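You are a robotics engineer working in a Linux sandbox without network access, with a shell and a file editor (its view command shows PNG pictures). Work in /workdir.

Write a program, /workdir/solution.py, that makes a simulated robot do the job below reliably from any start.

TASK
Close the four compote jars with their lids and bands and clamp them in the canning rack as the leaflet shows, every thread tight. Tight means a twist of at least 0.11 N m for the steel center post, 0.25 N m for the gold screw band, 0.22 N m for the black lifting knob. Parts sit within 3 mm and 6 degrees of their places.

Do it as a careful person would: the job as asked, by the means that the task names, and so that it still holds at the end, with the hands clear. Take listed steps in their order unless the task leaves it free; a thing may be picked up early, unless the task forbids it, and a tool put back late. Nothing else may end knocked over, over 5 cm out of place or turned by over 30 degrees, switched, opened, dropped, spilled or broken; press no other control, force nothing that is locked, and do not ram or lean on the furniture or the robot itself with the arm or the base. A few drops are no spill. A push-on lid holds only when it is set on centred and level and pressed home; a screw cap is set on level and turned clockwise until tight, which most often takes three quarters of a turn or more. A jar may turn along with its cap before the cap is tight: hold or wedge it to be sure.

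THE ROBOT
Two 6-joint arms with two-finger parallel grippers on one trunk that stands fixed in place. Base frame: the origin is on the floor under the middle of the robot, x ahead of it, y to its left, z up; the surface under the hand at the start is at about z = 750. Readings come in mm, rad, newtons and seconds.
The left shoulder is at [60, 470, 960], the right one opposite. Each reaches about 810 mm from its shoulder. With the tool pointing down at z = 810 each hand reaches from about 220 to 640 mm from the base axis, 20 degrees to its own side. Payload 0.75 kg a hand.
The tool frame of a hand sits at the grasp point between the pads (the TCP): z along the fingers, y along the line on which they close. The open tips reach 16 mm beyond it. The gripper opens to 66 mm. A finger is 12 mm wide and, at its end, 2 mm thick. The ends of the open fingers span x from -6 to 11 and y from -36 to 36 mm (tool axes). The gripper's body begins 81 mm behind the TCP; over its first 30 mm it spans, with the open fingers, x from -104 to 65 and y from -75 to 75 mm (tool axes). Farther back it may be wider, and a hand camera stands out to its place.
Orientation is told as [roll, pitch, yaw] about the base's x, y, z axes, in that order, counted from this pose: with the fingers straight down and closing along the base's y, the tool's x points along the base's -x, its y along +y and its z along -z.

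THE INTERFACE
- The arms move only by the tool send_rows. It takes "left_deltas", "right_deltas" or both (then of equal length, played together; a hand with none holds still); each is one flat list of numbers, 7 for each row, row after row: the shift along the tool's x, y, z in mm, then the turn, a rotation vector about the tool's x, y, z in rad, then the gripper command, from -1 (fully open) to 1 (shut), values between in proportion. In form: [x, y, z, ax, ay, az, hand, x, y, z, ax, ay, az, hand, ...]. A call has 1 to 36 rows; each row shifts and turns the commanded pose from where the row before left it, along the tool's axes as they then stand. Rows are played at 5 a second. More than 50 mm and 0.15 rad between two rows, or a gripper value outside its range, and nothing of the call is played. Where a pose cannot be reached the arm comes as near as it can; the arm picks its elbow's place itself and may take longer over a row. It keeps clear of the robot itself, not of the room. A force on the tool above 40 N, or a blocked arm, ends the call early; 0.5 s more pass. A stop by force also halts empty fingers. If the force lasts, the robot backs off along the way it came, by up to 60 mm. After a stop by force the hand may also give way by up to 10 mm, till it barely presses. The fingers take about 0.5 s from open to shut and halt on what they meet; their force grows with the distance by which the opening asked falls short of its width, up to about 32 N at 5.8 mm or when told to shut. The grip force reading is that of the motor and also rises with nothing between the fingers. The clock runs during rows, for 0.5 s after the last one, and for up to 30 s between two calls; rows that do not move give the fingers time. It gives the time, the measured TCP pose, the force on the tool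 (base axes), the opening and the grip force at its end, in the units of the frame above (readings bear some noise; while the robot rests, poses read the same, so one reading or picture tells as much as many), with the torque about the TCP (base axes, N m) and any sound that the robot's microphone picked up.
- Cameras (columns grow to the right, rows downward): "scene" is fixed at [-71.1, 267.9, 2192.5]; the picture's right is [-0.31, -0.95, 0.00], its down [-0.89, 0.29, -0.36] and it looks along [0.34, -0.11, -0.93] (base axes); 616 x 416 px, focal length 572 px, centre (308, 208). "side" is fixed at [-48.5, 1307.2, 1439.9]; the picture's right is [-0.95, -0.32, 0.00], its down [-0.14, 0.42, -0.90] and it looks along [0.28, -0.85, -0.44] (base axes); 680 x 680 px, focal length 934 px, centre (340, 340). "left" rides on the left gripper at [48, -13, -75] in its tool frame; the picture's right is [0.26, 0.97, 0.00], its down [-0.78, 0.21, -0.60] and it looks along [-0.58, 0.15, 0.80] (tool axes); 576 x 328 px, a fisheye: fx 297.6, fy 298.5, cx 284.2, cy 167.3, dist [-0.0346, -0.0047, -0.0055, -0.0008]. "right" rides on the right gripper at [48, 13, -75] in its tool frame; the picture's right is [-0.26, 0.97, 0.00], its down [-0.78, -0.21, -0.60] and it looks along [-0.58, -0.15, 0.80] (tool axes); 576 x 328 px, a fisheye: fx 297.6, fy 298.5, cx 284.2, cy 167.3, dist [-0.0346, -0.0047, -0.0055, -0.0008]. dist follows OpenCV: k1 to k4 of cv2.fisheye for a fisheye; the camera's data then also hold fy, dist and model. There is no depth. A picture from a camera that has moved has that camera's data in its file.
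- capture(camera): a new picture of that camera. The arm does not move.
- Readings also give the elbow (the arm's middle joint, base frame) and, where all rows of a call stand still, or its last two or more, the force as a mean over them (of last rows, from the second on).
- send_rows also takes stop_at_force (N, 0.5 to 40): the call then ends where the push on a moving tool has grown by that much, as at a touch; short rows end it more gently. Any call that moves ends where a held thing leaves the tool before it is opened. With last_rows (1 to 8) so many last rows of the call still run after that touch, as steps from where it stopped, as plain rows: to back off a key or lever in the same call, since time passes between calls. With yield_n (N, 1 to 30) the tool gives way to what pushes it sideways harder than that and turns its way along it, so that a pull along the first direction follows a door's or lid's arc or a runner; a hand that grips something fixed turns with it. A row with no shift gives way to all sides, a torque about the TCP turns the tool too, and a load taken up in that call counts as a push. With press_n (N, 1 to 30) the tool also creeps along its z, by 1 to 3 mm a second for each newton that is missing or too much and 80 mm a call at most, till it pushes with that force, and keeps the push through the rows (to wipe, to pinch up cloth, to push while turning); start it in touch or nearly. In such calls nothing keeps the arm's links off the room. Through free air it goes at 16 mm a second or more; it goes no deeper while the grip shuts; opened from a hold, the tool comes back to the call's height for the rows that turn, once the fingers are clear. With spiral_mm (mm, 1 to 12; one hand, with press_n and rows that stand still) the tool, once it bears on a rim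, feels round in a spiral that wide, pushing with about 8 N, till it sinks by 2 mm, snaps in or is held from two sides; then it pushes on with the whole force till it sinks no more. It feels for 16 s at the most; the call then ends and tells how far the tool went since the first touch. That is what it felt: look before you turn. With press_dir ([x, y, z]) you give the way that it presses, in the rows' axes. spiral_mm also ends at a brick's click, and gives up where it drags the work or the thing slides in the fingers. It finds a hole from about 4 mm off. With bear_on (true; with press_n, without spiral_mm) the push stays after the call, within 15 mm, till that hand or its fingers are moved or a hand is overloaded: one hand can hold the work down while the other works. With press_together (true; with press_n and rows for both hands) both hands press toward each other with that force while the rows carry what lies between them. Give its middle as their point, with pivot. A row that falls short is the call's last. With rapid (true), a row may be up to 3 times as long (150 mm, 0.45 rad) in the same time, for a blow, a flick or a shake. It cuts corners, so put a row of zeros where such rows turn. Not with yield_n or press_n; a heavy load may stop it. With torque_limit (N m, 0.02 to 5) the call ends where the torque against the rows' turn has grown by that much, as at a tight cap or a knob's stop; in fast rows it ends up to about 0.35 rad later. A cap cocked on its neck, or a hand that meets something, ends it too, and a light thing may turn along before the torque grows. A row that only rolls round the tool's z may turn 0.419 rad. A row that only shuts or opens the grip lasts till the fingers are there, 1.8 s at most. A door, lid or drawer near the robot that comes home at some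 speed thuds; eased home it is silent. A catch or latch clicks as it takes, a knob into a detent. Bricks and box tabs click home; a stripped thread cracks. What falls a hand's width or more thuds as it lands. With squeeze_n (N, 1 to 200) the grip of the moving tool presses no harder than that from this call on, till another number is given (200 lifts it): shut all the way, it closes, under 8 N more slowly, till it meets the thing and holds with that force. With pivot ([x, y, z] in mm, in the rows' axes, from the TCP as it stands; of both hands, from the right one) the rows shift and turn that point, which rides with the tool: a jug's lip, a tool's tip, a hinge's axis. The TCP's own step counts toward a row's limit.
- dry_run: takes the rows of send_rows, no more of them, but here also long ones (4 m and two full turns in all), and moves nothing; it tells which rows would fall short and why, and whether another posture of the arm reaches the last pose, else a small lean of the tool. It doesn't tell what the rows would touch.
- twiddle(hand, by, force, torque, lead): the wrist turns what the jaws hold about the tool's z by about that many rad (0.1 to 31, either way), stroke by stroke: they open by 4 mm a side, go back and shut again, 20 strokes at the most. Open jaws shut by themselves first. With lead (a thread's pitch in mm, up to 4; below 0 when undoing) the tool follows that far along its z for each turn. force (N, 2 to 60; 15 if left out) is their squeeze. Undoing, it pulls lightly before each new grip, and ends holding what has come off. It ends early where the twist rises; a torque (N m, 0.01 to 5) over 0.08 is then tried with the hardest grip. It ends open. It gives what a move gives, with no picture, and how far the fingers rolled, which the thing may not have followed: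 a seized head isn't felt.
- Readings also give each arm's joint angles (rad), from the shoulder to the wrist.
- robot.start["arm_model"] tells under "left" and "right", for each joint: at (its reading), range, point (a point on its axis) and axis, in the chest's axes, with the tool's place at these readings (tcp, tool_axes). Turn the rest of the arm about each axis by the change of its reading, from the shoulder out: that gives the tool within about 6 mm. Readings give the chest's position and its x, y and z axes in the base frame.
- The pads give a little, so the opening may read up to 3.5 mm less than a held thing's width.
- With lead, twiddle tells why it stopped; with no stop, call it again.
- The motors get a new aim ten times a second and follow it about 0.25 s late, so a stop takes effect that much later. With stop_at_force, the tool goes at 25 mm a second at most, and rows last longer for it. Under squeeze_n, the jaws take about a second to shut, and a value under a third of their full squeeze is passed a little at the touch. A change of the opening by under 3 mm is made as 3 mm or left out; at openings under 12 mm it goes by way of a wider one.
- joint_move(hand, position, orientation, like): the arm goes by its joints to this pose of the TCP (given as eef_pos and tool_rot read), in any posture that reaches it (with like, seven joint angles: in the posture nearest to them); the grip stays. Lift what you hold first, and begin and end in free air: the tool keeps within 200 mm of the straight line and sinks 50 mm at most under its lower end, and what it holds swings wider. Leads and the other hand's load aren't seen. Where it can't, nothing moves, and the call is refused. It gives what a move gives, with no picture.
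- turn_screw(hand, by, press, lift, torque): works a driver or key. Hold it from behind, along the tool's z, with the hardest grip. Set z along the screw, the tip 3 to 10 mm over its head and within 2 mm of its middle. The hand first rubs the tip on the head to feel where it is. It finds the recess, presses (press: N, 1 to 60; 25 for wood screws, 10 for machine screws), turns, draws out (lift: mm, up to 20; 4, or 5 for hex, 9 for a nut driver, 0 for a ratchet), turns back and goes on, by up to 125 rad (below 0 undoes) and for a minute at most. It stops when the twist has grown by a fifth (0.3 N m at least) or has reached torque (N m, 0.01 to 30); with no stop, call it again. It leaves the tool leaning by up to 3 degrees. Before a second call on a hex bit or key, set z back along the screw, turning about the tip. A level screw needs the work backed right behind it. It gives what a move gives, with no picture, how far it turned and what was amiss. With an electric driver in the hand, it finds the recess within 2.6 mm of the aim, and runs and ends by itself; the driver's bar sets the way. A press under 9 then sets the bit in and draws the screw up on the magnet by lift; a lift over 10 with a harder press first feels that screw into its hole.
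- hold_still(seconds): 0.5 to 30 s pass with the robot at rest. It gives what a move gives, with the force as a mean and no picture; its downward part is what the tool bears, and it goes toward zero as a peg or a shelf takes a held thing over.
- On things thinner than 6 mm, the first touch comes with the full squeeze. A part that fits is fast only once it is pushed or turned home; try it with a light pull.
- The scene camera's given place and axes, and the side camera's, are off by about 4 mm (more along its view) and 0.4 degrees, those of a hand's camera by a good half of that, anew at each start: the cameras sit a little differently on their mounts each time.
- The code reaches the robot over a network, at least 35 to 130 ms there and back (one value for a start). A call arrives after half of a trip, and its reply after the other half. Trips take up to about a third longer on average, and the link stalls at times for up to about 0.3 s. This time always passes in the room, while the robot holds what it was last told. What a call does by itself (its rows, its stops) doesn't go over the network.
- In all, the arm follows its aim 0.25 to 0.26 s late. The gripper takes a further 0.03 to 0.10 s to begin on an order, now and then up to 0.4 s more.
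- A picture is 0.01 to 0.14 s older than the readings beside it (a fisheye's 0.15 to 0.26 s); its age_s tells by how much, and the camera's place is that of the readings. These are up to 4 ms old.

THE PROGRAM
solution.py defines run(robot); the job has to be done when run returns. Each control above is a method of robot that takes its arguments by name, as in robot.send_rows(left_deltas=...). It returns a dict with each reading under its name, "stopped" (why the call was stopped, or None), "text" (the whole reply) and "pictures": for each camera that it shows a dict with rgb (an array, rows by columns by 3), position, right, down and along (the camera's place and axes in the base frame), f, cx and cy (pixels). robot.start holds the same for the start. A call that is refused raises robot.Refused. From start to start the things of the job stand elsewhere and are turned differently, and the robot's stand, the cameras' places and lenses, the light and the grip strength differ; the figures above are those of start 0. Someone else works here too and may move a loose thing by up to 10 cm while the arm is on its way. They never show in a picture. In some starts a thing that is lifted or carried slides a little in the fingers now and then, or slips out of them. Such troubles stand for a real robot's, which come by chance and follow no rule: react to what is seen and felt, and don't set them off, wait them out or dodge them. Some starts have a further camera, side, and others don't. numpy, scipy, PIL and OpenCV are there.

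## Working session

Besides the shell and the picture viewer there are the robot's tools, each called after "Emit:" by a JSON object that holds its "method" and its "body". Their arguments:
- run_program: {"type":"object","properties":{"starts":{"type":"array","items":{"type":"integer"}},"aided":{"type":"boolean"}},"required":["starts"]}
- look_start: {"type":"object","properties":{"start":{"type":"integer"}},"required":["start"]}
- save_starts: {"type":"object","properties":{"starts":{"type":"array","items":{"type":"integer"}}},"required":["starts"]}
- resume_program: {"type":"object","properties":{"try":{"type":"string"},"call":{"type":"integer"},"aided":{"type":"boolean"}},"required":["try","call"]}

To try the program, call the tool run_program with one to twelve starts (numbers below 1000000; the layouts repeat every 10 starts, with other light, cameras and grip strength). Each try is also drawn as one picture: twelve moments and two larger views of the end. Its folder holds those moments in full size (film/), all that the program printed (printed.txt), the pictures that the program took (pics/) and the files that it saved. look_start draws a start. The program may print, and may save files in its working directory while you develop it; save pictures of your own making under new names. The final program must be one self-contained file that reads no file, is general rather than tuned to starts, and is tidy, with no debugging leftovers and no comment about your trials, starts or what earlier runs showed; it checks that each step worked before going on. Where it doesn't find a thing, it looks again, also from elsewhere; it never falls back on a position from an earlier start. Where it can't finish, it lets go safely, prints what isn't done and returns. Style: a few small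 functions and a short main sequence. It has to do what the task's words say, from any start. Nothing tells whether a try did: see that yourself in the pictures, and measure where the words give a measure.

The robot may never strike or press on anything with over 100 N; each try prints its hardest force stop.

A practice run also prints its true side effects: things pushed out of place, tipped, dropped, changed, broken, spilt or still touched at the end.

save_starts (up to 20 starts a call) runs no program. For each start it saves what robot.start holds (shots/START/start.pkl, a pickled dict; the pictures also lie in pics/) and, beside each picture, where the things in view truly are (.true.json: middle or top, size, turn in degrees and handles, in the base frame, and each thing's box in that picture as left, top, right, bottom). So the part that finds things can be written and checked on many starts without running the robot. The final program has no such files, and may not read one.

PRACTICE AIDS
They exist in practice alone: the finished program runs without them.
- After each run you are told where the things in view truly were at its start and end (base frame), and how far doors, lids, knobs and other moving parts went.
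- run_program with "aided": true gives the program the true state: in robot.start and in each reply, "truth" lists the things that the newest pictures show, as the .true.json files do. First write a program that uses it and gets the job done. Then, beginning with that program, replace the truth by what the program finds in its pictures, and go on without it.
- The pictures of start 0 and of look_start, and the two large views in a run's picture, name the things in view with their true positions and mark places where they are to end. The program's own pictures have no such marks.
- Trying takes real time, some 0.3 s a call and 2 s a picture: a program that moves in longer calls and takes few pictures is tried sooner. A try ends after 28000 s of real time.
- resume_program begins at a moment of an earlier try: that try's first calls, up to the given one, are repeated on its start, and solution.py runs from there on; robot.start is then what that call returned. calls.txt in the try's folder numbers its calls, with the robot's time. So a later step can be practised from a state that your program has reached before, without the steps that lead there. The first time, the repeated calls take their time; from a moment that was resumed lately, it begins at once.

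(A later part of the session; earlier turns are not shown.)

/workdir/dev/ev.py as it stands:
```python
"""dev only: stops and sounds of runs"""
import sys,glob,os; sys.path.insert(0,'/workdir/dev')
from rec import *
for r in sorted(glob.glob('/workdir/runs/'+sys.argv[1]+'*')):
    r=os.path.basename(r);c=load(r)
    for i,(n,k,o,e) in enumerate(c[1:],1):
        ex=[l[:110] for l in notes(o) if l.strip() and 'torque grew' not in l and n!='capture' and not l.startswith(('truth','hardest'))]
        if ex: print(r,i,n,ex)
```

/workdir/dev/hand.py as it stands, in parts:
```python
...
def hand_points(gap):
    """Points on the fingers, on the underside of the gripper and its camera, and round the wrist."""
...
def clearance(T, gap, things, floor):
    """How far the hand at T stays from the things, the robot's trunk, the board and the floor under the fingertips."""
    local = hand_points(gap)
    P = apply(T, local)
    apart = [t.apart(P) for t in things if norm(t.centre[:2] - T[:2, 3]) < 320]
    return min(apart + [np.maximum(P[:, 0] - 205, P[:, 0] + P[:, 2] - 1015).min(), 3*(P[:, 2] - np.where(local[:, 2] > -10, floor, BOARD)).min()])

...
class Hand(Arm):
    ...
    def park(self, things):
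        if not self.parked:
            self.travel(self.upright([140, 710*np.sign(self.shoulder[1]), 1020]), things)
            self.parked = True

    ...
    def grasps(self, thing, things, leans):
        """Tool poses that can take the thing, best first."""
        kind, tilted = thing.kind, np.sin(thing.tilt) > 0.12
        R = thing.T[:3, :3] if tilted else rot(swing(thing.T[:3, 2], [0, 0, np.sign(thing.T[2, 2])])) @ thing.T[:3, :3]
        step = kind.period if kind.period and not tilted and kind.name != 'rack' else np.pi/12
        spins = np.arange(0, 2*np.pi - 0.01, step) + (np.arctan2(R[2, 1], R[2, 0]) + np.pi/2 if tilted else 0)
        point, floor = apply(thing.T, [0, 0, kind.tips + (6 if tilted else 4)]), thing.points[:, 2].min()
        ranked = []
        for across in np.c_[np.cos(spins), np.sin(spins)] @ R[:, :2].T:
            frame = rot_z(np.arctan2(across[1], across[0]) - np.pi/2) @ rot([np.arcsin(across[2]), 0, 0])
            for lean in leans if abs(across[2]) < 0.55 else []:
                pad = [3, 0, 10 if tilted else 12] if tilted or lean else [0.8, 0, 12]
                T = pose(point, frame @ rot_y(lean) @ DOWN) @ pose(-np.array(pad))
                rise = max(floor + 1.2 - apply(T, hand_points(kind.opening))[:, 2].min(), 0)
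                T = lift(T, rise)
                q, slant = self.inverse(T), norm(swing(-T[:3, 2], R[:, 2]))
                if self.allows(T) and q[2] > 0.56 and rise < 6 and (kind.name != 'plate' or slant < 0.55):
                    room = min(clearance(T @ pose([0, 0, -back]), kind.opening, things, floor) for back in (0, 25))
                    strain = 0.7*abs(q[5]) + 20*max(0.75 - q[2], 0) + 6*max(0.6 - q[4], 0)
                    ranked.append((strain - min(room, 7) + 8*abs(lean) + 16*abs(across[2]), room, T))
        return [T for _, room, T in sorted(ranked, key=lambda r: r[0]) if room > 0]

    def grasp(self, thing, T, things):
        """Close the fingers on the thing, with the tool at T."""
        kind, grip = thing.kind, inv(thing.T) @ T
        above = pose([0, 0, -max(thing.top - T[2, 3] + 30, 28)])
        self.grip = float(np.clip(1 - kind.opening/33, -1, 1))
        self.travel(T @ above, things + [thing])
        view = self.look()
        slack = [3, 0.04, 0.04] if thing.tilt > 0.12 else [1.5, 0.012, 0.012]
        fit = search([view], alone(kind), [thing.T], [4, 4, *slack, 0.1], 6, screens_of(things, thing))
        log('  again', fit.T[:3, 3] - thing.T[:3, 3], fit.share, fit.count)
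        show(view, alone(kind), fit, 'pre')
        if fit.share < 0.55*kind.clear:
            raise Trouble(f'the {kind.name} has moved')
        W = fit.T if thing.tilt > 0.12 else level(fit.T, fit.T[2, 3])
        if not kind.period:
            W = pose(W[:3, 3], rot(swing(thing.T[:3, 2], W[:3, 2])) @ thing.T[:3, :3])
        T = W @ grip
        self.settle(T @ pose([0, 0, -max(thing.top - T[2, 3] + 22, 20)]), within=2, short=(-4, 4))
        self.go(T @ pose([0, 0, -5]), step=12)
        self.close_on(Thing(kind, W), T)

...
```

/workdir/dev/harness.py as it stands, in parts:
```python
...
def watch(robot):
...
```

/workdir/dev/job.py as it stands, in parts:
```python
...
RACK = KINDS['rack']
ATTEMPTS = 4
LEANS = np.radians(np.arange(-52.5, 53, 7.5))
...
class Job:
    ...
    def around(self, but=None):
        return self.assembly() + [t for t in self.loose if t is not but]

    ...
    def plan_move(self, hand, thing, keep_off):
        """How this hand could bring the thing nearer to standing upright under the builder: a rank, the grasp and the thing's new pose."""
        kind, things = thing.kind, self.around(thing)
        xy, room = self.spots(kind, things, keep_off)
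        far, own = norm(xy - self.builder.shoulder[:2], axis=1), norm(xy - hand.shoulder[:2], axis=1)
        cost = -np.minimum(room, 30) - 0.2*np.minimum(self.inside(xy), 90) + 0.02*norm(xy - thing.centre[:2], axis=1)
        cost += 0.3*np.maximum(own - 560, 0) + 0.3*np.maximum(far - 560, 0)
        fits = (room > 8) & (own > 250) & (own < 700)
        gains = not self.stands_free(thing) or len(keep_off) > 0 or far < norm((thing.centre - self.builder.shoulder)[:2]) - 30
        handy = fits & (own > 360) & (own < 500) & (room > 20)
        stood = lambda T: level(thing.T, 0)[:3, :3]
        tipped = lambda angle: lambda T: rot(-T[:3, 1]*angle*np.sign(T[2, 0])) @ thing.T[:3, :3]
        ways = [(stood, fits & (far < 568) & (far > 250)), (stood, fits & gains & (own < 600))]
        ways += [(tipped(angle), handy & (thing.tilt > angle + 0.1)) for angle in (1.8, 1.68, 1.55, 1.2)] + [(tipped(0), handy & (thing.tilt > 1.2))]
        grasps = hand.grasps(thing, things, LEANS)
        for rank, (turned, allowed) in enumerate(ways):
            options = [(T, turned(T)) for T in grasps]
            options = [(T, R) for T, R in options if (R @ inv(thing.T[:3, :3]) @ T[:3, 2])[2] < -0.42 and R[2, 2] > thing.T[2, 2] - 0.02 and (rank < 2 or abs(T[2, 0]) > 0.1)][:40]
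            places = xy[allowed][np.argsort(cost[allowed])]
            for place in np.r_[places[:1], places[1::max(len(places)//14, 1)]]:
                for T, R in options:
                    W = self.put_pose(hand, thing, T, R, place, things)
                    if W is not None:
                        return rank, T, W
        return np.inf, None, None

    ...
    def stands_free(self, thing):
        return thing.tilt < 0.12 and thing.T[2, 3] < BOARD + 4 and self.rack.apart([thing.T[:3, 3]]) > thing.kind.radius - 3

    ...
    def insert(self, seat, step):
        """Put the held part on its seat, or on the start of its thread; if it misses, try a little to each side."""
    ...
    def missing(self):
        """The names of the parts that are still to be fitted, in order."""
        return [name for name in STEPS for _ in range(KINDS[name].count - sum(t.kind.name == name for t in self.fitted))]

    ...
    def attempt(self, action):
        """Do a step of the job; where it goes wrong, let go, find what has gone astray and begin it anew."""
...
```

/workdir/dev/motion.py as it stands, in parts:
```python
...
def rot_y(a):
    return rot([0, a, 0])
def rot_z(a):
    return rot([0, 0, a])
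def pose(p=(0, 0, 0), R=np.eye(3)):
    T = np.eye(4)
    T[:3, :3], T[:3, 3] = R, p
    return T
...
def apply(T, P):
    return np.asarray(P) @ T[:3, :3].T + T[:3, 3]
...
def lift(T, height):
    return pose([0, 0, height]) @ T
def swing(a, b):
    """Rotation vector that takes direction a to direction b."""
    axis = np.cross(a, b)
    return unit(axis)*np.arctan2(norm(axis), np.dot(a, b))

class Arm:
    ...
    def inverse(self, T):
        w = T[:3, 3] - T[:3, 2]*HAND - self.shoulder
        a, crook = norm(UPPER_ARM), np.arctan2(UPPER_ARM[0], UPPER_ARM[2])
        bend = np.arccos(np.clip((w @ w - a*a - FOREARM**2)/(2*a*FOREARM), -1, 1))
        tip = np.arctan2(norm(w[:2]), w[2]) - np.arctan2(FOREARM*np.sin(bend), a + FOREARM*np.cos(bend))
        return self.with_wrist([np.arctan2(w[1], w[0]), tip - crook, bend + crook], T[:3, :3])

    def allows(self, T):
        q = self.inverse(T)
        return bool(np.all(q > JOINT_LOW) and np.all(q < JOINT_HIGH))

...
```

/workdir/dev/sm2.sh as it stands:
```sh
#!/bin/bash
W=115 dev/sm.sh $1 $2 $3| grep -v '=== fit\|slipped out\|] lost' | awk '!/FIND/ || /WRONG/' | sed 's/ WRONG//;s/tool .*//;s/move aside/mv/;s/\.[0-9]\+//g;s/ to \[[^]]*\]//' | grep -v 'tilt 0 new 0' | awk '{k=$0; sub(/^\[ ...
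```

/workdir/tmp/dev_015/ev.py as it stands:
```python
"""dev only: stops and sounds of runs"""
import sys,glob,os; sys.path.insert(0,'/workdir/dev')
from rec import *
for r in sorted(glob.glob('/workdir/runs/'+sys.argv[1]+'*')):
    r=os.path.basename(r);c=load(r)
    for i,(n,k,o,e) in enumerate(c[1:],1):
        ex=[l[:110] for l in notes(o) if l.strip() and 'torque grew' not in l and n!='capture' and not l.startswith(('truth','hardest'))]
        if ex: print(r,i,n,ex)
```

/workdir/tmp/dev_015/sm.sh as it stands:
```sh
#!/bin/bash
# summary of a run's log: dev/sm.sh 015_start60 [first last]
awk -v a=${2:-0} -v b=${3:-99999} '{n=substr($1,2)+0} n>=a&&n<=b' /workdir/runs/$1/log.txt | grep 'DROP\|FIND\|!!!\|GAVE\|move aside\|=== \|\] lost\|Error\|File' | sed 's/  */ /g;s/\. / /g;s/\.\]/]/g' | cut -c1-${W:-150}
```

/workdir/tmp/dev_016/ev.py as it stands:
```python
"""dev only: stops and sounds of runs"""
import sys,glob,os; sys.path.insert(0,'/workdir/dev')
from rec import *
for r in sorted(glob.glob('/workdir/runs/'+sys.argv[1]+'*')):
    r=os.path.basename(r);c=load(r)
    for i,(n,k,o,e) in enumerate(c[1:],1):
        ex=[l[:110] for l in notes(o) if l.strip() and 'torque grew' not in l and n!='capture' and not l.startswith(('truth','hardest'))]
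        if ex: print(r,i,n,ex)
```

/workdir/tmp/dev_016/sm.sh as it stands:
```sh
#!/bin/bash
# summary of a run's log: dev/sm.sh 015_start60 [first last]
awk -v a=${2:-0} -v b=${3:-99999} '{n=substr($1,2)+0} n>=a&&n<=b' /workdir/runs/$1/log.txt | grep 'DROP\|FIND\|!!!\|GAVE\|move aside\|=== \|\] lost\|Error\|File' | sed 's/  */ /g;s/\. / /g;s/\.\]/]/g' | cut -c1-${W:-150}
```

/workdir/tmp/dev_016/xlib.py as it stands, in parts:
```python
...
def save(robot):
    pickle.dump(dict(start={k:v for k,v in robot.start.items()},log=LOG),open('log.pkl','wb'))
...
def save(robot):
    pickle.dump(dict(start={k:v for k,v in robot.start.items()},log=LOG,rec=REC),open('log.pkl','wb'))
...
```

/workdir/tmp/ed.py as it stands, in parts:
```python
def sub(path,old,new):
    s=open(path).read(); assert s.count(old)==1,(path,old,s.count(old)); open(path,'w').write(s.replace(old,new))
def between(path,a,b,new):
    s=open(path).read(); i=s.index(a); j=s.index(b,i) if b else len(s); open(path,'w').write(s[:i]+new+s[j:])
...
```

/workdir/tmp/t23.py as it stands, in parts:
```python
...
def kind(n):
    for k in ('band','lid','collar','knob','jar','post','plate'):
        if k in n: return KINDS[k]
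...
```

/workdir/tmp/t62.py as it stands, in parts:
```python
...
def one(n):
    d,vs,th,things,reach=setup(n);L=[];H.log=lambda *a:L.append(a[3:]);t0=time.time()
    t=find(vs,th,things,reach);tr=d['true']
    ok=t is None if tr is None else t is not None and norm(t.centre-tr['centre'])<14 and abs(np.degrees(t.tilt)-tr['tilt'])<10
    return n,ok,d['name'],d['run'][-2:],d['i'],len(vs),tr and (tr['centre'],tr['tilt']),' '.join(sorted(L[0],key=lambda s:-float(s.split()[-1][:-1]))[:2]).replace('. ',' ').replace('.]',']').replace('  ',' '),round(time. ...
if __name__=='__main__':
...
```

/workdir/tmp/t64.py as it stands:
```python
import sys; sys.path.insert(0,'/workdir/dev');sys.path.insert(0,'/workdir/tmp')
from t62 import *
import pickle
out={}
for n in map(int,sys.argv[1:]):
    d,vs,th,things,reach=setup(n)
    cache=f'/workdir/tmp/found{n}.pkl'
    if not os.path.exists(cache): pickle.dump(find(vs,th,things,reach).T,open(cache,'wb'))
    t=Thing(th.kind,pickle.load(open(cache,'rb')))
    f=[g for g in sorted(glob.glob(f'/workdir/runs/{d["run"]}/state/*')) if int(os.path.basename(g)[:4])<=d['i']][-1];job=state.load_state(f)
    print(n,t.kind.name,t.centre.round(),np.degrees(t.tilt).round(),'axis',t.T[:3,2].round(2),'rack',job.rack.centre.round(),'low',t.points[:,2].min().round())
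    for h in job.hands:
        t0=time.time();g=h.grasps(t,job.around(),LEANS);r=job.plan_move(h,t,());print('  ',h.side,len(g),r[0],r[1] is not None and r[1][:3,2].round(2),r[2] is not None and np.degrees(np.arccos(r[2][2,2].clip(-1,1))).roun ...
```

```bash
cd /workdir; cat > tmp/e12.py <<'E'
import sys; sys.path.insert(0,'/workdir/tmp')
from ed import *
between(h,"        ranked = []\n","    def grasp(self",'''        ways = [(a, a[2]) for a in np.c_[np.cos(spins), np.sin(spins)] @ R[:, :2].T if abs(a[2]) < 0.55]
        ranked = []
        for across, slope in ways + [(a, 0) for a, slope in ways if abs(slope) > 0.15]:
            frame = rot_z(np.arctan2(across[1], across[0]) - np.pi/2) @ rot([np.arcsin(slope), 0, 0])
            askew = abs(across[2] - slope)
            for lean in leans:
                pad = [3, 0, 10 if tilted else 12] if tilted or lean else [0.8, 0, 12]
                T = pose(point - [0, 0, askew*kind.width/2], frame @ rot_y(lean) @ DOWN) @ pose(-np.array(pad))
                rise = max(floor + 1.2 - apply(T, hand_points(kind.opening))[:, 2].min(), 0)
                T = lift(T, rise)
                q, slant = self.inverse(T), norm(swing(-T[:3, 2], R[:, 2]))
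                if self.allows(T) and q[2] > 0.56 and rise < 6 + 8*askew and (kind.name != 'plate' or slant < 0.55):
                    room = min(clearance(T @ pose([0, 0, -back]), kind.opening, things, floor) for back in (0, 25))
                    strain = 0.7*abs(q[5]) + 20*max(0.75 - q[2], 0) + 6*max(0.6 - q[4], 0)
                    ranked.append((strain - min(room, 7) + 8*abs(lean) + 16*abs(across[2]) + 30*askew, room, T))
        return [T for _, room, T in sorted(ranked, key=lambda r: r[0]) if room > 0]

''')
sub(j,"rot(-T[:3, 1]*angle*np.sign(T[2, 0]))","rot(-T[:3, 1]*np.copysign(angle, T[2, 0]))")
sub(j,"[(tipped(0), handy & (thing.tilt > 1.2))]","[(tipped(0), handy & (not self.stands_free(thing)))]")
sub(j," and (rank < 2 or abs(T[2, 0]) > 0.1)][:40]","][:40]")
sub(j,"ATTEMPTS = 4","ATTEMPTS = 8")
E
python3 tmp/e12.py; OMP_NUM_THREADS=1 python3 tmp/t64.py 28 11 22 27 38 30 46; cat > solution.py <<'E'
import sys; sys.path.insert(0,'/workdir/dev')
from job import *; from rec import *; import dbg, traceback, state, harness, builtins
def run(robot):
    robot=dbg.robot=Rec(robot)
    import job as J; J.print=lambda *a: log('  print',*a)
    try: main(robot)
    except Exception: log(traceback.format_exc()); print(traceback.format_exc()[-200:])
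def main(robot):
    harness.watch(robot)
    job=Job(robot);job.attempt(job.prepare);state.save(job,robot,'prepared')
    job.attempt(job.bring_rack)
    while job.missing():
        state.save(job,robot,job.missing()[0]);job.attempt(job.fit)
    for h in job.hands: h.park(job.around())
    log('=== done')
E
sed -i "s/L.append(a\[3:\])/L.append(a[3])/;s/sorted(L\[0\],/sorted(L,/" tmp/t62.py; sed -i 's/H.log=lambda/H.log=lambda/' tmp/t62.py; OMP_NUM_THREADS=1 python3 tmp/t62.py 26 27 11 21 24 3 all
```

```text
28 lid [378. -68. 778.] 156.0 axis [-0.19 -0.35 -0.92] rack [ 452. -147.  776.] low 763.0
   left 41 3 [ 0.15 -0.59 -0.79] 101.0 1.0
   right 59 3 [ 0.3  -0.53 -0.79] 96.0 1.6
11 jar [367. 232. 793.] 180.0 axis [-0.  0. -1.] rack [470. 131. 774.] low 762.0
   left 71 2 [-0.36 -0.61 -0.71] 77.0 0.3
   right 0 inf False False 0.1
22 lid [ 465. -224.  836.] 180.0 axis [-0.   -0.01 -1.  ] rack [ 472. -170.  775.] low 829.0
   left 0 inf False False 0.3
   right 245 3 [ 0.77 -0.18 -0.61] 84.0 2.7
27 lid [ 307. -192.  764.] 29.0 axis [-0.49  0.    0.87] rack [ 452. -147.  776.] low 751.0
   left 4 0 [ 0.02 -0.62 -0.78] 0.0 0.6
   right 198 0 [ 0.  0. -1.] 0.0 2.1
38 lid [ 397. -176.  783.] 55.0 axis [-0.76 -0.3   0.58] rack [ 481. -136.  775.] low 764.0
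   left 0 inf False False 0.2
   right 81 0 [ 0.  0. -1.] 0.0 0.8
30 band [ 513. -251.  784.] 137.0 axis [ 0.68 -0.03 -0.74] rack [ 452. -146.  776.] low 758.0
   left 0 inf False False 0.3
   right 97 4 [-0.45  0.26 -0.85] 50.0 1.2
46 plate [540. 206. 814.] 38.0 axis [0.46 0.4  0.79] rack [461. 132. 776.] low 761.0
   left 101 0 [-0.1  -0.09 -0.99] 0.0 0.7
   right 0 inf False False 0.4
3 True jar 60 354 3 None [573 183 839] t164 0.46 1; [614 167 786] t98 0.42 -1; 20
11 True jar 71 326 3 ([361.0, 233.0, 793.0], 180) [367 232 824] t180 0.69 33; [367 232 824] t180 0.70 33; 22
21 True lid 72 672 2 ([335.0, -253.0, 769.0], 0) [ 331 -255 761] t0 0.80 20; 0
24 True post 74 72 2 ([378.0, -80.0, 810.0], 0) [376 -77 762] t0 0.48 12; [375 -77 760] t0 0.48 11; 8
26 True jar 74 405 2 ([385.0, -10.0, 793.0], 0) [381 -7 762] t0 0.56 25; 1
27 True lid 74 566 2 ([308.0, -195.0, 764.0], 32) [ 310 -192 758] t29 0.63 6; [ 310 -192 759] t37 0.59 2; 7
ok 6 of 6 mean time 9.7
```

```bash
cd /workdir; rm -rf tmp/dev_017; cp -r dev tmp/dev_017
```

```text
(no output)
```

Emit:
{"method": "run_program", "body": {"starts": [44,48,49,76,77,78,79,80,82,83], "aided": true}}

```text
start 44: the program ran to its end; ended at 2203 s after 1226 calls; force stops 0; side effects: none; picture: runs/017_start44/film.png
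truly, at the start (base frame, mm): apple compote jar middle [488.0, 130.0, 793.0], turned -80.0 degrees; glass jar lid middle [307.0, -27.0, 764.0], turned 20.0 degrees; blueberry compote jar middle [428.0, 214.0, 793.0], turned -157.0 degrees; glass jar lid middle [461.0, -179.0, 769.0], turned 103.0 degrees; apple compote jar middle [333.0, 369.0, 793.0], turned -119.0 degrees; glass jar lid middle [347.0, -405.0, 769.0], turned 11.0 degrees; blueberry compote jar middle [377.0, 107.0, 793.0], turned -130.0 degrees; glass jar lid middle [309.0, -195.0, 765.0], turned 171.0 degrees; hold-down plate middle [549.0, 342.0, 769.0], turned 90.0 degrees; red collar middle [308.0, -105.0, 762.0], turned -155.0 degrees; steel center post middle [378.0, -80.0, 810.0], turned -90.0 degrees; gold screw band middle [547.0, -388.0, 772.0], turned 146.0 degrees; gold screw band middle [452.0, -274.0, 772.0], turned 17.0 degrees; gold screw band middle [455.0, -354.0, 772.0], turned 1.0 degrees; gold screw band middle [544.0, -257.0, 772.0], turned 161.0 degrees; black lifting knob middle [611.0, -285.0, 774.0], turned 5.0 degrees
truly, at the end (base frame, mm): apple compote jar middle [476.0, -100.0, 798.0], turned 147.0 degrees; glass jar lid middle [475.0, -206.0, 830.0], turned 118.0 degrees; blueberry compote jar middle [422.0, -152.0, 798.0], turned 177.0 degrees; glass jar lid middle [422.0, -152.0, 830.0], turned 63.0 degrees; apple compote jar middle [475.0, -206.0, 798.0], turned -153.0 degrees; glass jar lid middle [528.0, -153.0, 830.0], turned -6.0 degrees; blueberry compote jar middle [528.0, -153.0, 798.0], turned -63.0 degrees; glass jar lid middle [476.0, -99.0, 830.0], turned -152.0 degrees; hold-down plate middle [475.0, -153.0, 850.0], turned -90.0 degrees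; red collar middle [475.0, -153.0, 864.0], turned -34.0 degrees; steel center post middle [475.0, -153.0, 830.0], turned 150.0 degrees; gold screw band middle [422.0, -152.0, 829.0], turned 98.0 degrees; gold screw band middle [528.0, -153.0, 829.0], turned -57.0 degrees; gold screw band middle [476.0, -100.0, 829.0], turned 30.0 degrees; gold screw band middle [475.0, -206.0, 829.0], turned -135.0 degrees; black lifting knob middle [475.0, -153.0, 883.0], turned 82.0 degrees

start 48: the program ran to its end; ended at 1173 s after 577 calls; force stops 2, the hardest at 44 N; side effects: none; picture: runs/017_start48/film.png
truly, at the start (base frame, mm): apple compote jar middle [653.0, 405.0, 793.0], turned -156.0 degrees; glass jar lid middle [312.0, -198.0, 766.0], turned -98.0 degrees; blueberry compote jar middle [526.0, 528.0, 793.0], turned -6.0 degrees; glass jar lid middle [595.0, -86.0, 769.0], turned -179.0 degrees; apple compote jar middle [347.0, 202.0, 793.0], turned 36.0 degrees; glass jar lid middle [626.0, 35.0, 769.0], turned -156.0 degrees; blueberry compote jar middle [367.0, 391.0, 793.0], turned -142.0 degrees; glass jar lid middle [325.0, -107.0, 769.0], turned -164.0 degrees; hold-down plate middle [381.0, 598.0, 769.0], turned 87.0 degrees; red collar middle [466.0, 332.0, 768.0], turned -144.0 degrees; steel center post middle [378.0, 120.0, 810.0], turned -90.0 degrees; gold screw band middle [470.0, 10.0, 772.0], turned 9.0 degrees; gold screw band middle [338.0, 50.0, 772.0], turned 96.0 degrees; gold screw band middle [414.0, -138.0, 772.0], turned 82.0 degrees; gold screw band middle [516.0, -200.0, 772.0], turned 104.0 degrees; black lifting knob middle [588.0, -178.0, 774.0], turned -61.0 degrees
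truly, at the end (base frame, mm): apple compote jar middle [653.0, 405.0, 793.0], turned -156.0 degrees; glass jar lid middle [311.0, -198.0, 765.0], turned -99.0 degrees; blueberry compote jar middle [526.0, 528.0, 793.0], turned -6.0 degrees; glass jar lid middle [595.0, -86.0, 769.0], turned -180.0 degrees; apple compote jar middle [341.0, 199.0, 793.0], turned 46.0 degrees; glass jar lid middle [626.0, 35.0, 769.0], turned -156.0 degrees; blueberry compote jar middle [363.0, 397.0, 793.0], turned -139.0 degrees; glass jar lid middle [325.0, -107.0, 769.0], turned -164.0 degrees; hold-down plate middle [381.0, 598.0, 769.0], turned 87.0 degrees; red collar middle [471.0, 338.0, 769.0], turned -139.0 degrees; steel center post middle [417.0, 287.0, 838.0], turned 67.0 degrees; gold screw band middle [470.0, 10.0, 772.0], turned 9.0 degrees; gold screw band middle [338.0, 50.0, 772.0], turned 96.0 degrees; gold screw band middle [414.0, -138.0, 772.0], turned 82.0 degrees; gold screw band middle [516.0, -200.0, 772.0], turned 104.0 degrees; black lifting knob middle [588.0, -178.0, 774.0], turned -61.0 degrees
                                 ~~~~~~~~~~~^^^^^^^^^
  File "/workdir/dev/job.py", line 532, in attempt
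    raise Trouble('a step failed again and again')
hand.Trouble: a step failed again and again

start 49: the program ran to its end; ended at 2009 s after 1200 calls; force stops 1, the hardest at 42 N; side effects: none; picture: runs/017_start49/film.png
truly, at the start (base frame, mm): apple compote jar middle [464.0, 112.0, 793.0], turned -64.0 degrees; glass jar lid middle [310.0, -344.0, 765.0], turned 51.0 degrees; blueberry compote jar middle [350.0, 240.0, 793.0], turned -84.0 degrees; glass jar lid middle [309.0, -52.0, 764.0], turned 122.0 degrees; apple compote jar middle [595.0, 117.0, 793.0], turned 44.0 degrees; glass jar lid middle [623.0, -330.0, 769.0], turned -36.0 degrees; blueberry compote jar middle [369.0, 334.0, 793.0], turned 113.0 degrees; glass jar lid middle [346.0, -226.0, 769.0], turned 91.0 degrees; hold-down plate middle [593.0, 344.0, 769.0], turned 139.0 degrees; red collar middle [568.0, -144.0, 768.0], turned 114.0 degrees; steel center post middle [378.0, -80.0, 810.0], turned -90.0 degrees; gold screw band middle [468.0, -170.0, 772.0], turned -90.0 degrees; gold screw band middle [427.0, -280.0, 772.0], turned -124.0 degrees; gold screw band middle [574.0, -232.0, 772.0], turned -161.0 degrees; gold screw band middle [324.0, -448.0, 767.0], turned 93.0 degrees; black lifting knob middle [540.0, -453.0, 763.0], turned -95.0 degrees
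truly, at the end (base frame, mm): apple compote jar middle [461.0, -97.0, 798.0], turned 149.0 degrees; glass jar lid middle [516.0, -148.0, 830.0], turned 51.0 degrees; blueberry compote jar middle [516.0, -148.0, 798.0], turned -1.0 degrees; glass jar lid middle [410.0, -152.0, 830.0], turned -136.0 degrees; apple compote jar middle [464.0, -203.0, 798.0], turned 29.0 degrees; glass jar lid middle [464.0, -203.0, 830.0], turned -23.0 degrees; blueberry compote jar middle [410.0, -151.0, 798.0], turned 59.0 degrees; glass jar lid middle [462.0, -97.0, 830.0], turned 15.0 degrees; hold-down plate middle [463.0, -150.0, 850.0], turned 1.0 degrees; red collar middle [462.0, -150.0, 864.0], turned 77.0 degrees; steel center post middle [463.0, -150.0, 830.0], turned 31.0 degrees; gold screw band middle [410.0, -151.0, 829.0], turned -163.0 degrees; gold screw band middle [461.0, -97.0, 829.0], turned -101.0 degrees; gold screw band middle [464.0, -203.0, 829.0], turned -117.0 degrees; gold screw band middle [516.0, -148.0, 829.0], turned -12.0 degrees; black lifting knob middle [463.0, -150.0, 883.0], turned -8.0 degrees

start 76: the program ran to its end; ended at 2109 s after 1251 calls; force stops 0; side effects: none; picture: runs/017_start76/film.png
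truly, at the start (base frame, mm): apple compote jar middle [329.0, 104.0, 793.0], turned 117.0 degrees; glass jar lid middle [358.0, -362.0, 769.0], turned 23.0 degrees; blueberry compote jar middle [352.0, 316.0, 793.0], turned -66.0 degrees; glass jar lid middle [432.0, -189.0, 769.0], turned 165.0 degrees; apple compote jar middle [331.0, 416.0, 793.0], turned 149.0 degrees; glass jar lid middle [321.0, -189.0, 769.0], turned -91.0 degrees; blueberry compote jar middle [365.0, 231.0, 793.0], turned -164.0 degrees; glass jar lid middle [609.0, -308.0, 769.0], turned -102.0 degrees; hold-down plate middle [545.0, 254.0, 769.0], turned 113.0 degrees; red collar middle [359.0, -299.0, 768.0], turned -112.0 degrees; steel center post middle [378.0, -30.0, 810.0], turned -90.0 degrees; gold screw band middle [623.0, -98.0, 772.0], turned -96.0 degrees; gold screw band middle [564.0, -375.0, 772.0], turned 90.0 degrees; gold screw band middle [480.0, -405.0, 768.0], turned 104.0 degrees; gold screw band middle [559.0, -212.0, 772.0], turned -100.0 degrees; black lifting knob middle [536.0, -298.0, 774.0], turned 31.0 degrees
truly, at the end (base frame, mm): apple compote jar middle [435.0, 55.0, 798.0], turned -153.0 degrees; glass jar lid middle [382.0, 108.0, 830.0], turned 170.0 degrees; blueberry compote jar middle [488.0, 108.0, 798.0], turned 177.0 degrees; glass jar lid middle [435.0, 160.0, 830.0], turned -99.0 degrees; apple compote jar middle [435.0, 161.0, 798.0], turned 87.0 degrees; glass jar lid middle [488.0, 108.0, 830.0], turned 29.0 degrees; blueberry compote jar middle [382.0, 108.0, 798.0], turned -123.0 degrees; glass jar lid middle [434.0, 55.0, 830.0], turned 71.0 degrees; hold-down plate middle [435.0, 109.0, 850.0], turned 179.0 degrees; red collar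 middle [435.0, 108.0, 864.0], turned -62.0 degrees; steel center post middle [435.0, 108.0, 830.0], turned 29.0 degrees; gold screw band middle [488.0, 108.0, 829.0], turned -92.0 degrees; gold screw band middle [435.0, 55.0, 829.0], turned 79.0 degrees; gold screw band middle [382.0, 108.0, 829.0], turned -165.0 degrees; gold screw band middle [435.0, 161.0, 829.0], turned -143.0 degrees; black lifting knob middle [435.0, 108.0, 883.0], turned 165.0 degrees

start 77: the program ran to its end; ended at 1987 s after 1176 calls; force stops 0; side effects: none; picture: runs/017_start77/film.png
truly, at the start (base frame, mm): apple compote jar middle [319.0, -196.0, 793.0], turned -178.0 degrees; glass jar lid middle [440.0, 12.0, 769.0], turned 124.0 degrees; blueberry compote jar middle [410.0, 129.0, 793.0], turned -113.0 degrees; glass jar lid middle [360.0, -94.0, 769.0], turned 159.0 degrees; apple compote jar middle [320.0, 143.0, 793.0], turned -37.0 degrees; glass jar lid middle [536.0, -492.0, 769.0], turned 4.0 degrees; blueberry compote jar middle [492.0, 220.0, 793.0], turned -157.0 degrees; glass jar lid middle [350.0, -505.0, 769.0], turned 108.0 degrees; hold-down plate middle [651.0, 171.0, 769.0], turned -54.0 degrees; red collar middle [525.0, -347.0, 768.0], turned 13.0 degrees; steel center post middle [378.0, -180.0, 810.0], turned -90.0 degrees; gold screw band middle [508.0, -279.0, 772.0], turned 163.0 degrees; gold screw band middle [313.0, -312.0, 771.0], turned -89.0 degrees; gold screw band middle [592.0, -428.0, 772.0], turned -88.0 degrees; gold screw band middle [466.0, -458.0, 772.0], turned -176.0 degrees; black lifting knob middle [580.0, -331.0, 774.0], turned 60.0 degrees
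truly, at the end (base frame, mm): apple compote jar middle [477.0, -113.0, 798.0], turned 89.0 degrees; glass jar lid middle [480.0, -219.0, 830.0], turned 93.0 degrees; blueberry compote jar middle [532.0, -164.0, 798.0], turned -60.0 degrees; glass jar lid middle [477.0, -113.0, 830.0], turned 83.0 degrees; apple compote jar middle [480.0, -218.0, 798.0], turned -30.0 degrees; glass jar lid middle [426.0, -168.0, 830.0], turned 1.0 degrees; blueberry compote jar middle [426.0, -167.0, 798.0], turned 179.0 degrees; glass jar lid middle [531.0, -164.0, 830.0], turned 110.0 degrees; hold-down plate middle [479.0, -165.0, 850.0], turned -178.0 degrees; red collar middle [479.0, -165.0, 864.0], turned -3.0 degrees; steel center post middle [479.0, -166.0, 830.0], turned 32.0 degrees; gold screw band middle [426.0, -167.0, 829.0], turned 113.0 degrees; gold screw band middle [532.0, -164.0, 829.0], turned -147.0 degrees; gold screw band middle [480.0, -218.0, 829.0], turned -33.0 degrees; gold screw band middle [477.0, -113.0, 829.0], turned -130.0 degrees; black lifting knob middle [479.0, -166.0, 883.0], turned 109.0 degrees

start 78: the program ran to its end; ended at 996 s after 503 calls; force stops 0; side effects: none; picture: runs/017_start78/film.png
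truly, at the start (base frame, mm): apple compote jar middle [653.0, 405.0, 793.0], turned -156.0 degrees; glass jar lid middle [312.0, -198.0, 766.0], turned -98.0 degrees; blueberry compote jar middle [526.0, 528.0, 793.0], turned -6.0 degrees; glass jar lid middle [595.0, -86.0, 769.0], turned -179.0 degrees; apple compote jar middle [347.0, 202.0, 793.0], turned 36.0 degrees; glass jar lid middle [626.0, 35.0, 769.0], turned -156.0 degrees; blueberry compote jar middle [367.0, 391.0, 793.0], turned -142.0 degrees; glass jar lid middle [325.0, -107.0, 769.0], turned -164.0 degrees; hold-down plate middle [381.0, 598.0, 769.0], turned 87.0 degrees; red collar middle [466.0, 332.0, 768.0], turned -144.0 degrees; steel center post middle [378.0, 120.0, 810.0], turned -90.0 degrees; gold screw band middle [470.0, 10.0, 772.0], turned 9.0 degrees; gold screw band middle [338.0, 50.0, 772.0], turned 96.0 degrees; gold screw band middle [414.0, -138.0, 772.0], turned 82.0 degrees; gold screw band middle [516.0, -200.0, 772.0], turned 104.0 degrees; black lifting knob middle [588.0, -178.0, 774.0], turned -61.0 degrees
truly, at the end (base frame, mm): apple compote jar middle [494.0, 136.0, 798.0], turned -151.0 degrees; glass jar lid middle [440.0, 190.0, 830.0], turned -86.0 degrees; blueberry compote jar middle [441.0, 190.0, 798.0], turned 0.0 degrees; glass jar lid middle [595.0, -86.0, 769.0], turned -179.0 degrees; apple compote jar middle [494.0, 241.0, 798.0], turned 29.0 degrees; glass jar lid middle [494.0, 242.0, 830.0], turned -75.0 degrees; blueberry compote jar middle [547.0, 188.0, 798.0], turned 59.0 degrees; glass jar lid middle [548.0, 189.0, 830.0], turned -105.0 degrees; hold-down plate middle [381.0, 598.0, 769.0], turned 87.0 degrees; red collar middle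 [466.0, 332.0, 768.0], turned -144.0 degrees; steel center post middle [494.0, 189.0, 830.0], turned 30.0 degrees; gold screw band middle [470.0, 10.0, 772.0], turned 9.0 degrees; gold screw band middle [338.0, 50.0, 772.0], turned 96.0 degrees; gold screw band middle [414.0, -138.0, 772.0], turned 82.0 degrees; gold screw band middle [516.0, -200.0, 772.0], turned 104.0 degrees; black lifting knob middle [588.0, -178.0, 774.0], turned -61.0 degrees
                                 ~~~~~~~~~~~^^^^^^^^^
  File "/workdir/dev/job.py", line 532, in attempt
    raise Trouble('a step failed again and again')
hand.Trouble: a step failed again and again

start 79: the program ran to its end; ended at 2082 s after 1245 calls; force stops 1, the hardest at 40 N; side effects: none; picture: runs/017_start79/film.png
truly, at the start (base frame, mm): apple compote jar middle [464.0, 112.0, 793.0], turned -64.0 degrees; glass jar lid middle [310.0, -344.0, 765.0], turned 51.0 degrees; blueberry compote jar middle [350.0, 240.0, 793.0], turned -84.0 degrees; glass jar lid middle [309.0, -52.0, 764.0], turned 122.0 degrees; apple compote jar middle [595.0, 117.0, 793.0], turned 44.0 degrees; glass jar lid middle [623.0, -330.0, 769.0], turned -36.0 degrees; blueberry compote jar middle [369.0, 334.0, 793.0], turned 113.0 degrees; glass jar lid middle [346.0, -226.0, 769.0], turned 91.0 degrees; hold-down plate middle [593.0, 344.0, 769.0], turned 139.0 degrees; red collar middle [568.0, -144.0, 768.0], turned 114.0 degrees; steel center post middle [378.0, -80.0, 810.0], turned -90.0 degrees; gold screw band middle [468.0, -170.0, 772.0], turned -90.0 degrees; gold screw band middle [427.0, -280.0, 772.0], turned -124.0 degrees; gold screw band middle [574.0, -232.0, 772.0], turned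 -161.0 degrees; gold screw band middle [324.0, -448.0, 767.0], turned 93.0 degrees; black lifting knob middle [540.0, -453.0, 763.0], turned -95.0 degrees
truly, at the end (base frame, mm): apple compote jar middle [462.0, -103.0, 798.0], turned 143.0 degrees; glass jar lid middle [510.0, -160.0, 830.0], turned 45.0 degrees; blueberry compote jar middle [511.0, -161.0, 798.0], turned -8.0 degrees; glass jar lid middle [406.0, -152.0, 830.0], turned -128.0 degrees; apple compote jar middle [453.0, -209.0, 798.0], turned 22.0 degrees; glass jar lid middle [453.0, -209.0, 830.0], turned -30.0 degrees; blueberry compote jar middle [405.0, -152.0, 798.0], turned 52.0 degrees; glass jar lid middle [462.0, -103.0, 830.0], turned 8.0 degrees; hold-down plate middle [458.0, -156.0, 850.0], turned -5.0 degrees; red collar middle [458.0, -155.0, 864.0], turned 76.0 degrees; steel center post middle [458.0, -156.0, 830.0], turned -19.0 degrees; gold screw band middle [405.0, -152.0, 829.0], turned -171.0 degrees; gold screw band middle [462.0, -103.0, 829.0], turned -126.0 degrees; gold screw band middle [453.0, -209.0, 829.0], turned -108.0 degrees; gold screw band middle [511.0, -161.0, 829.0], turned -13.0 degrees; black lifting knob middle [458.0, -156.0, 883.0], turned -26.0 degrees

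start 80: the program ran to its end; ended at 2809 s after 1698 calls; force stops 0; side effects: none; picture: runs/017_start80/film.png
truly, at the start (base frame, mm): apple compote jar middle [665.0, 163.0, 775.0], turned -96.0 degrees; glass jar lid middle [439.0, -73.0, 769.0], turned 128.0 degrees; blueberry compote jar middle [374.0, 544.0, 793.0], turned -70.0 degrees; glass jar lid middle [260.0, 181.0, 765.0], turned -81.0 degrees; apple compote jar middle [414.0, 300.0, 793.0], turned 28.0 degrees; glass jar lid middle [284.0, -42.0, 769.0], turned 140.0 degrees; blueberry compote jar middle [326.0, 285.0, 793.0], turned 56.0 degrees; glass jar lid middle [284.0, -254.0, 769.0], turned 4.0 degrees; hold-down plate middle [570.0, 380.0, 769.0], turned 67.0 degrees; red collar middle [279.0, 16.0, 768.0], turned 108.0 degrees; steel center post middle [328.0, 70.0, 810.0], turned -90.0 degrees; gold screw band middle [511.0, -141.0, 772.0], turned 88.0 degrees; gold screw band middle [542.0, -250.0, 772.0], turned -64.0 degrees; gold screw band middle [364.0, -15.0, 772.0], turned -99.0 degrees; gold screw band middle [341.0, -180.0, 772.0], turned 64.0 degrees; black lifting knob middle [572.0, -124.0, 774.0], turned 73.0 degrees
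truly, at the end (base frame, mm): apple compote jar middle [463.0, 84.0, 798.0], turned -153.0 degrees; glass jar lid middle [411.0, 137.0, 830.0], turned 177.0 degrees; blueberry compote jar middle [410.0, 137.0, 798.0], turned -63.0 degrees; glass jar lid middle [516.0, 137.0, 830.0], turned -34.0 degrees; apple compote jar middle [463.0, 190.0, 798.0], turned -33.0 degrees; glass jar lid middle [462.0, 189.0, 830.0], turned 165.0 degrees; blueberry compote jar middle [516.0, 137.0, 798.0], turned -63.0 degrees; glass jar lid middle [463.0, 83.0, 830.0], turned 70.0 degrees; hold-down plate middle [462.0, 137.0, 850.0], turned 91.0 degrees; red collar middle [463.0, 137.0, 864.0], turned 169.0 degrees; steel center post middle [463.0, 137.0, 830.0], turned 30.0 degrees; gold screw band middle [410.0, 137.0, 829.0], turned 133.0 degrees; gold screw band middle [463.0, 84.0, 829.0], turned -116.0 degrees; gold screw band middle [516.0, 137.0, 829.0], turned -88.0 degrees; gold screw band middle [463.0, 190.0, 829.0], turned 15.0 degrees; black lifting knob middle [463.0, 137.0, 883.0], turned 141.0 degrees

start 82: the program ran to its end; ended at 2047 s after 1193 calls; force stops 0; side effects: none; picture: runs/017_start82/film.png
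truly, at the start (base frame, mm): apple compote jar middle [470.0, 295.0, 793.0], turned -84.0 degrees; glass jar lid middle [335.0, -253.0, 769.0], turned -20.0 degrees; blueberry compote jar middle [340.0, -62.0, 793.0], turned -115.0 degrees; glass jar lid middle [478.0, -250.0, 769.0], turned 145.0 degrees; apple compote jar middle [357.0, 267.0, 793.0], turned -68.0 degrees; glass jar lid middle [310.0, -366.0, 765.0], turned -1.0 degrees; blueberry compote jar middle [483.0, 42.0, 793.0], turned -164.0 degrees; glass jar lid middle [352.0, -491.0, 769.0], turned -148.0 degrees; hold-down plate middle [646.0, 172.0, 769.0], turned 4.0 degrees; red collar middle [397.0, -266.0, 768.0], turned -168.0 degrees; steel center post middle [378.0, -180.0, 810.0], turned -90.0 degrees; gold screw band middle [564.0, -409.0, 772.0], turned 40.0 degrees; gold screw band middle [564.0, -500.0, 772.0], turned 19.0 degrees; gold screw band middle [419.0, -399.0, 772.0], turned 114.0 degrees; gold screw band middle [468.0, -504.0, 772.0], turned -90.0 degrees; black lifting knob middle [566.0, -328.0, 774.0], turned -148.0 degrees
truly, at the end (base frame, mm): apple compote jar middle [488.0, -255.0, 798.0], turned -92.0 degrees; glass jar lid middle [435.0, -203.0, 830.0], turned -73.0 degrees; blueberry compote jar middle [541.0, -202.0, 798.0], turned -2.0 degrees; glass jar lid middle [488.0, -256.0, 830.0], turned 156.0 degrees; apple compote jar middle [487.0, -149.0, 798.0], turned 148.0 degrees; glass jar lid middle [541.0, -201.0, 830.0], turned 65.0 degrees; blueberry compote jar middle [435.0, -203.0, 798.0], turned 118.0 degrees; glass jar lid middle [487.0, -149.0, 830.0], turned -180.0 degrees; hold-down plate middle [487.0, -202.0, 850.0], turned -86.0 degrees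; red collar middle [487.0, -203.0, 864.0], turned 157.0 degrees; steel center post middle [488.0, -202.0, 830.0], turned 31.0 degrees; gold screw band middle [488.0, -255.0, 829.0], turned 92.0 degrees; gold screw band middle [435.0, -203.0, 829.0], turned -18.0 degrees; gold screw band middle [541.0, -202.0, 829.0], turned 52.0 degrees; gold screw band middle [487.0, -149.0, 829.0], turned -44.0 degrees; black lifting knob middle [488.0, -202.0, 883.0], turned -111.0 degrees

start 83: the program ran to its end; ended at 1845 s after 1031 calls; force stops 1, the hardest at 41 N; side effects: canning collar on the floor; picture: runs/017_start83/film.png
truly, at the start (base frame, mm): apple compote jar middle [481.0, 287.0, 793.0], turned 119.0 degrees; glass jar lid middle [270.0, 73.0, 769.0], turned 132.0 degrees; blueberry compote jar middle [322.0, 252.0, 793.0], turned 99.0 degrees; glass jar lid middle [381.0, -39.0, 769.0], turned -1.0 degrees; apple compote jar middle [371.0, 517.0, 793.0], turned -88.0 degrees; glass jar lid middle [331.0, -150.0, 769.0], turned 95.0 degrees; blueberry compote jar middle [655.0, 251.0, 781.0], turned 97.0 degrees; glass jar lid middle [342.0, -269.0, 769.0], turned 108.0 degrees; hold-down plate middle [549.0, 453.0, 769.0], turned -57.0 degrees; red collar middle [258.0, 136.0, 762.0], turned 63.0 degrees; steel center post middle [328.0, 70.0, 810.0], turned -90.0 degrees; gold screw band middle [272.0, -4.0, 772.0], turned -96.0 degrees; gold screw band middle [457.0, -48.0, 772.0], turned -122.0 degrees; gold screw band middle [417.0, -134.0, 772.0], turned 107.0 degrees; gold screw band middle [519.0, -271.0, 772.0], turned 15.0 degrees; black lifting knob middle [582.0, -154.0, 774.0], turned -62.0 degrees
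truly, at the end (base frame, mm): apple compote jar middle [469.0, 81.0, 798.0], turned -150.0 degrees; glass jar lid middle [519.0, 136.0, 830.0], turned -172.0 degrees; blueberry compote jar middle [519.0, 136.0, 798.0], turned 1.0 degrees; glass jar lid middle [463.0, 186.0, 830.0], turned 31.0 degrees; apple compote jar middle [464.0, 186.0, 798.0], turned -150.0 degrees; glass jar lid middle [413.0, 131.0, 830.0], turned 154.0 degrees; blueberry compote jar middle [414.0, 131.0, 798.0], turned 120.0 degrees; glass jar lid middle [469.0, 81.0, 830.0], turned 157.0 degrees; hold-down plate middle [466.0, 134.0, 850.0], turned -87.0 degrees; red collar middle [289.0, 206.0, 10.0], turned -82.0 degrees; steel center post middle [466.0, 133.0, 830.0], turned 34.0 degrees; gold screw band middle [519.0, 136.0, 829.0], turned -62.0 degrees; gold screw band middle [464.0, 186.0, 829.0], turned -162.0 degrees; gold screw band middle [414.0, 131.0, 829.0], turned 160.0 degrees; gold screw band middle [469.0, 81.0, 829.0], turned -8.0 degrees; black lifting knob middle [582.0, -154.0, 774.0], turned -62.0 degrees
                                 ~~~~~~~~~~~^^^^^^^^^
  File "/workdir/dev/job.py", line 532, in attempt
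    raise Trouble('a step failed again and again')
hand.Trouble: a step failed again and again
```

```bash
cd /workdir; for s in 48 78 83; do echo == $s; dev/sm2.sh 017_start$s | grep -v 'File\|Error' | cut -c1-90 | head -16; done; for s in 44 49 76 77 79 80 82; do echo == $s $(grep '!!!' runs/017_start$s/log.txt | sed 's/!!! the//' | head -12| tr '\n' ' '); done;  python3 dev/ev.py 017 | cut -c1-130 | head -20
```

```text
== 48
[297] !!! the post does not go onto its seat
[322] FIND post None TRUE [423, 297, 839] t 6
[324] mv post left 0 [423 298 830] tilt 6 new 0 
[343] FIND post None TRUE [411, 288, 838] t 5
[347] !!! the post is not where it was seen
[354] FIND post None TRUE [411, 288, 838] t 5
[356] mv post left 0 [411 289 828] tilt 5 new 0 
[381] FIND post None TRUE [414, 286, 838] t 5
[383] FIND post [415 288 818] t5 TRUE [414, 286, 838] t 5
[383] mv post left 0 [415 288 818] tilt 5 new 0 
[401] FIND post None TRUE [398, 290, 837] t 5
[405] !!! the post is not where it was seen
[412] FIND post None TRUE [398, 290, 837] t 5
[414] mv post left 0 [398 291 836] tilt 4 new 0 
[434] FIND post None TRUE [412, 283, 838] t 5
[438] !!! the post is not where it was seen
== 78
[324] FIND lid None TRUE [312, -198, 766] t 42
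[328] !!! the lid is not where it was seen
[379] FIND lid None TRUE [312, -198, 766] t 42
[383] FIND lid [ 299 -203 762] t42 TRUE [312, -198, 766] t 42
[383] mv lid right 0 [298 -202 762] tilt 42 new 0 
[437] !!! the lid has moved
== 83
[101] !!! the jar has moved
[218] !!! the arm was stopped on its way
[941] FIND collar None TRUE [258, 136, 762] t 49
[943] FIND collar [255 134 762] t130 TRUE [258, 136, 762] t 49
[943] mv collar left 3 [255 134 761] tilt 129 new 44 
[951] !!! the fingers missed the collar
[959] FIND collar None TRUE [289, 206, 10] t 90
[963] !!! the collar is not where it was seen
[970] FIND collar None TRUE [289, 206, 10] t 90
[974] !!! the collar is not where it was seen
[982] FIND collar None TRUE [289, 206, 10] t 90
[986] !!! the collar is not where it was seen
[993] FIND collar None TRUE [289, 206, 10] t 90
[997] !!! the collar is not where it was seen
[1004] FIND collar None TRUE [289, 206, 10] t 90
[1008] !!! the collar is not where it was seen
== 44 [52] band has moved [106] post is not held as it should be [119] post has moved [137] fingers missed the post [148] post has moved
== 49 [961] plate has slipped out
== 76 [504] arm was stopped on its way
== 77
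== 79 [905] band does not sit right
== 80 [139] jar is not where it was seen [375] jar does not go onto its seat [486] jar does not stand up [604] jar does not stand up [713] jar does not stand up [1069] band is not seen between the fingers
== 82 [301] jar is not where it was seen
017_start48 461 send_rows ['stopped in row 5 (left hand): the force on the tool passed its limit at 44 N (the readings are from af
017_start48 463 send_rows ['stopped in row 3 (left hand): the force on the tool passed its limit at 40 N (the readings are from af
017_start49 961 send_rows ['stopped in row 4 (right hand): the held thing left the tool; the commanded pose is now the measured on
017_start49 1077 send_rows ['stopped in row 2 (right hand): the force on the tool passed its limit at 42 N (the readings are from 
017_start79 1121 send_rows ['stopped in row 1 (right hand): the force on the tool passed its limit at 40 N (the readings are from 
017_start83 949 send_rows ['stopped in row 5 (left hand): the force on the tool passed its limit at 41 N (the readings are from af
017_start83 951 send_rows ['heard: thud']
```

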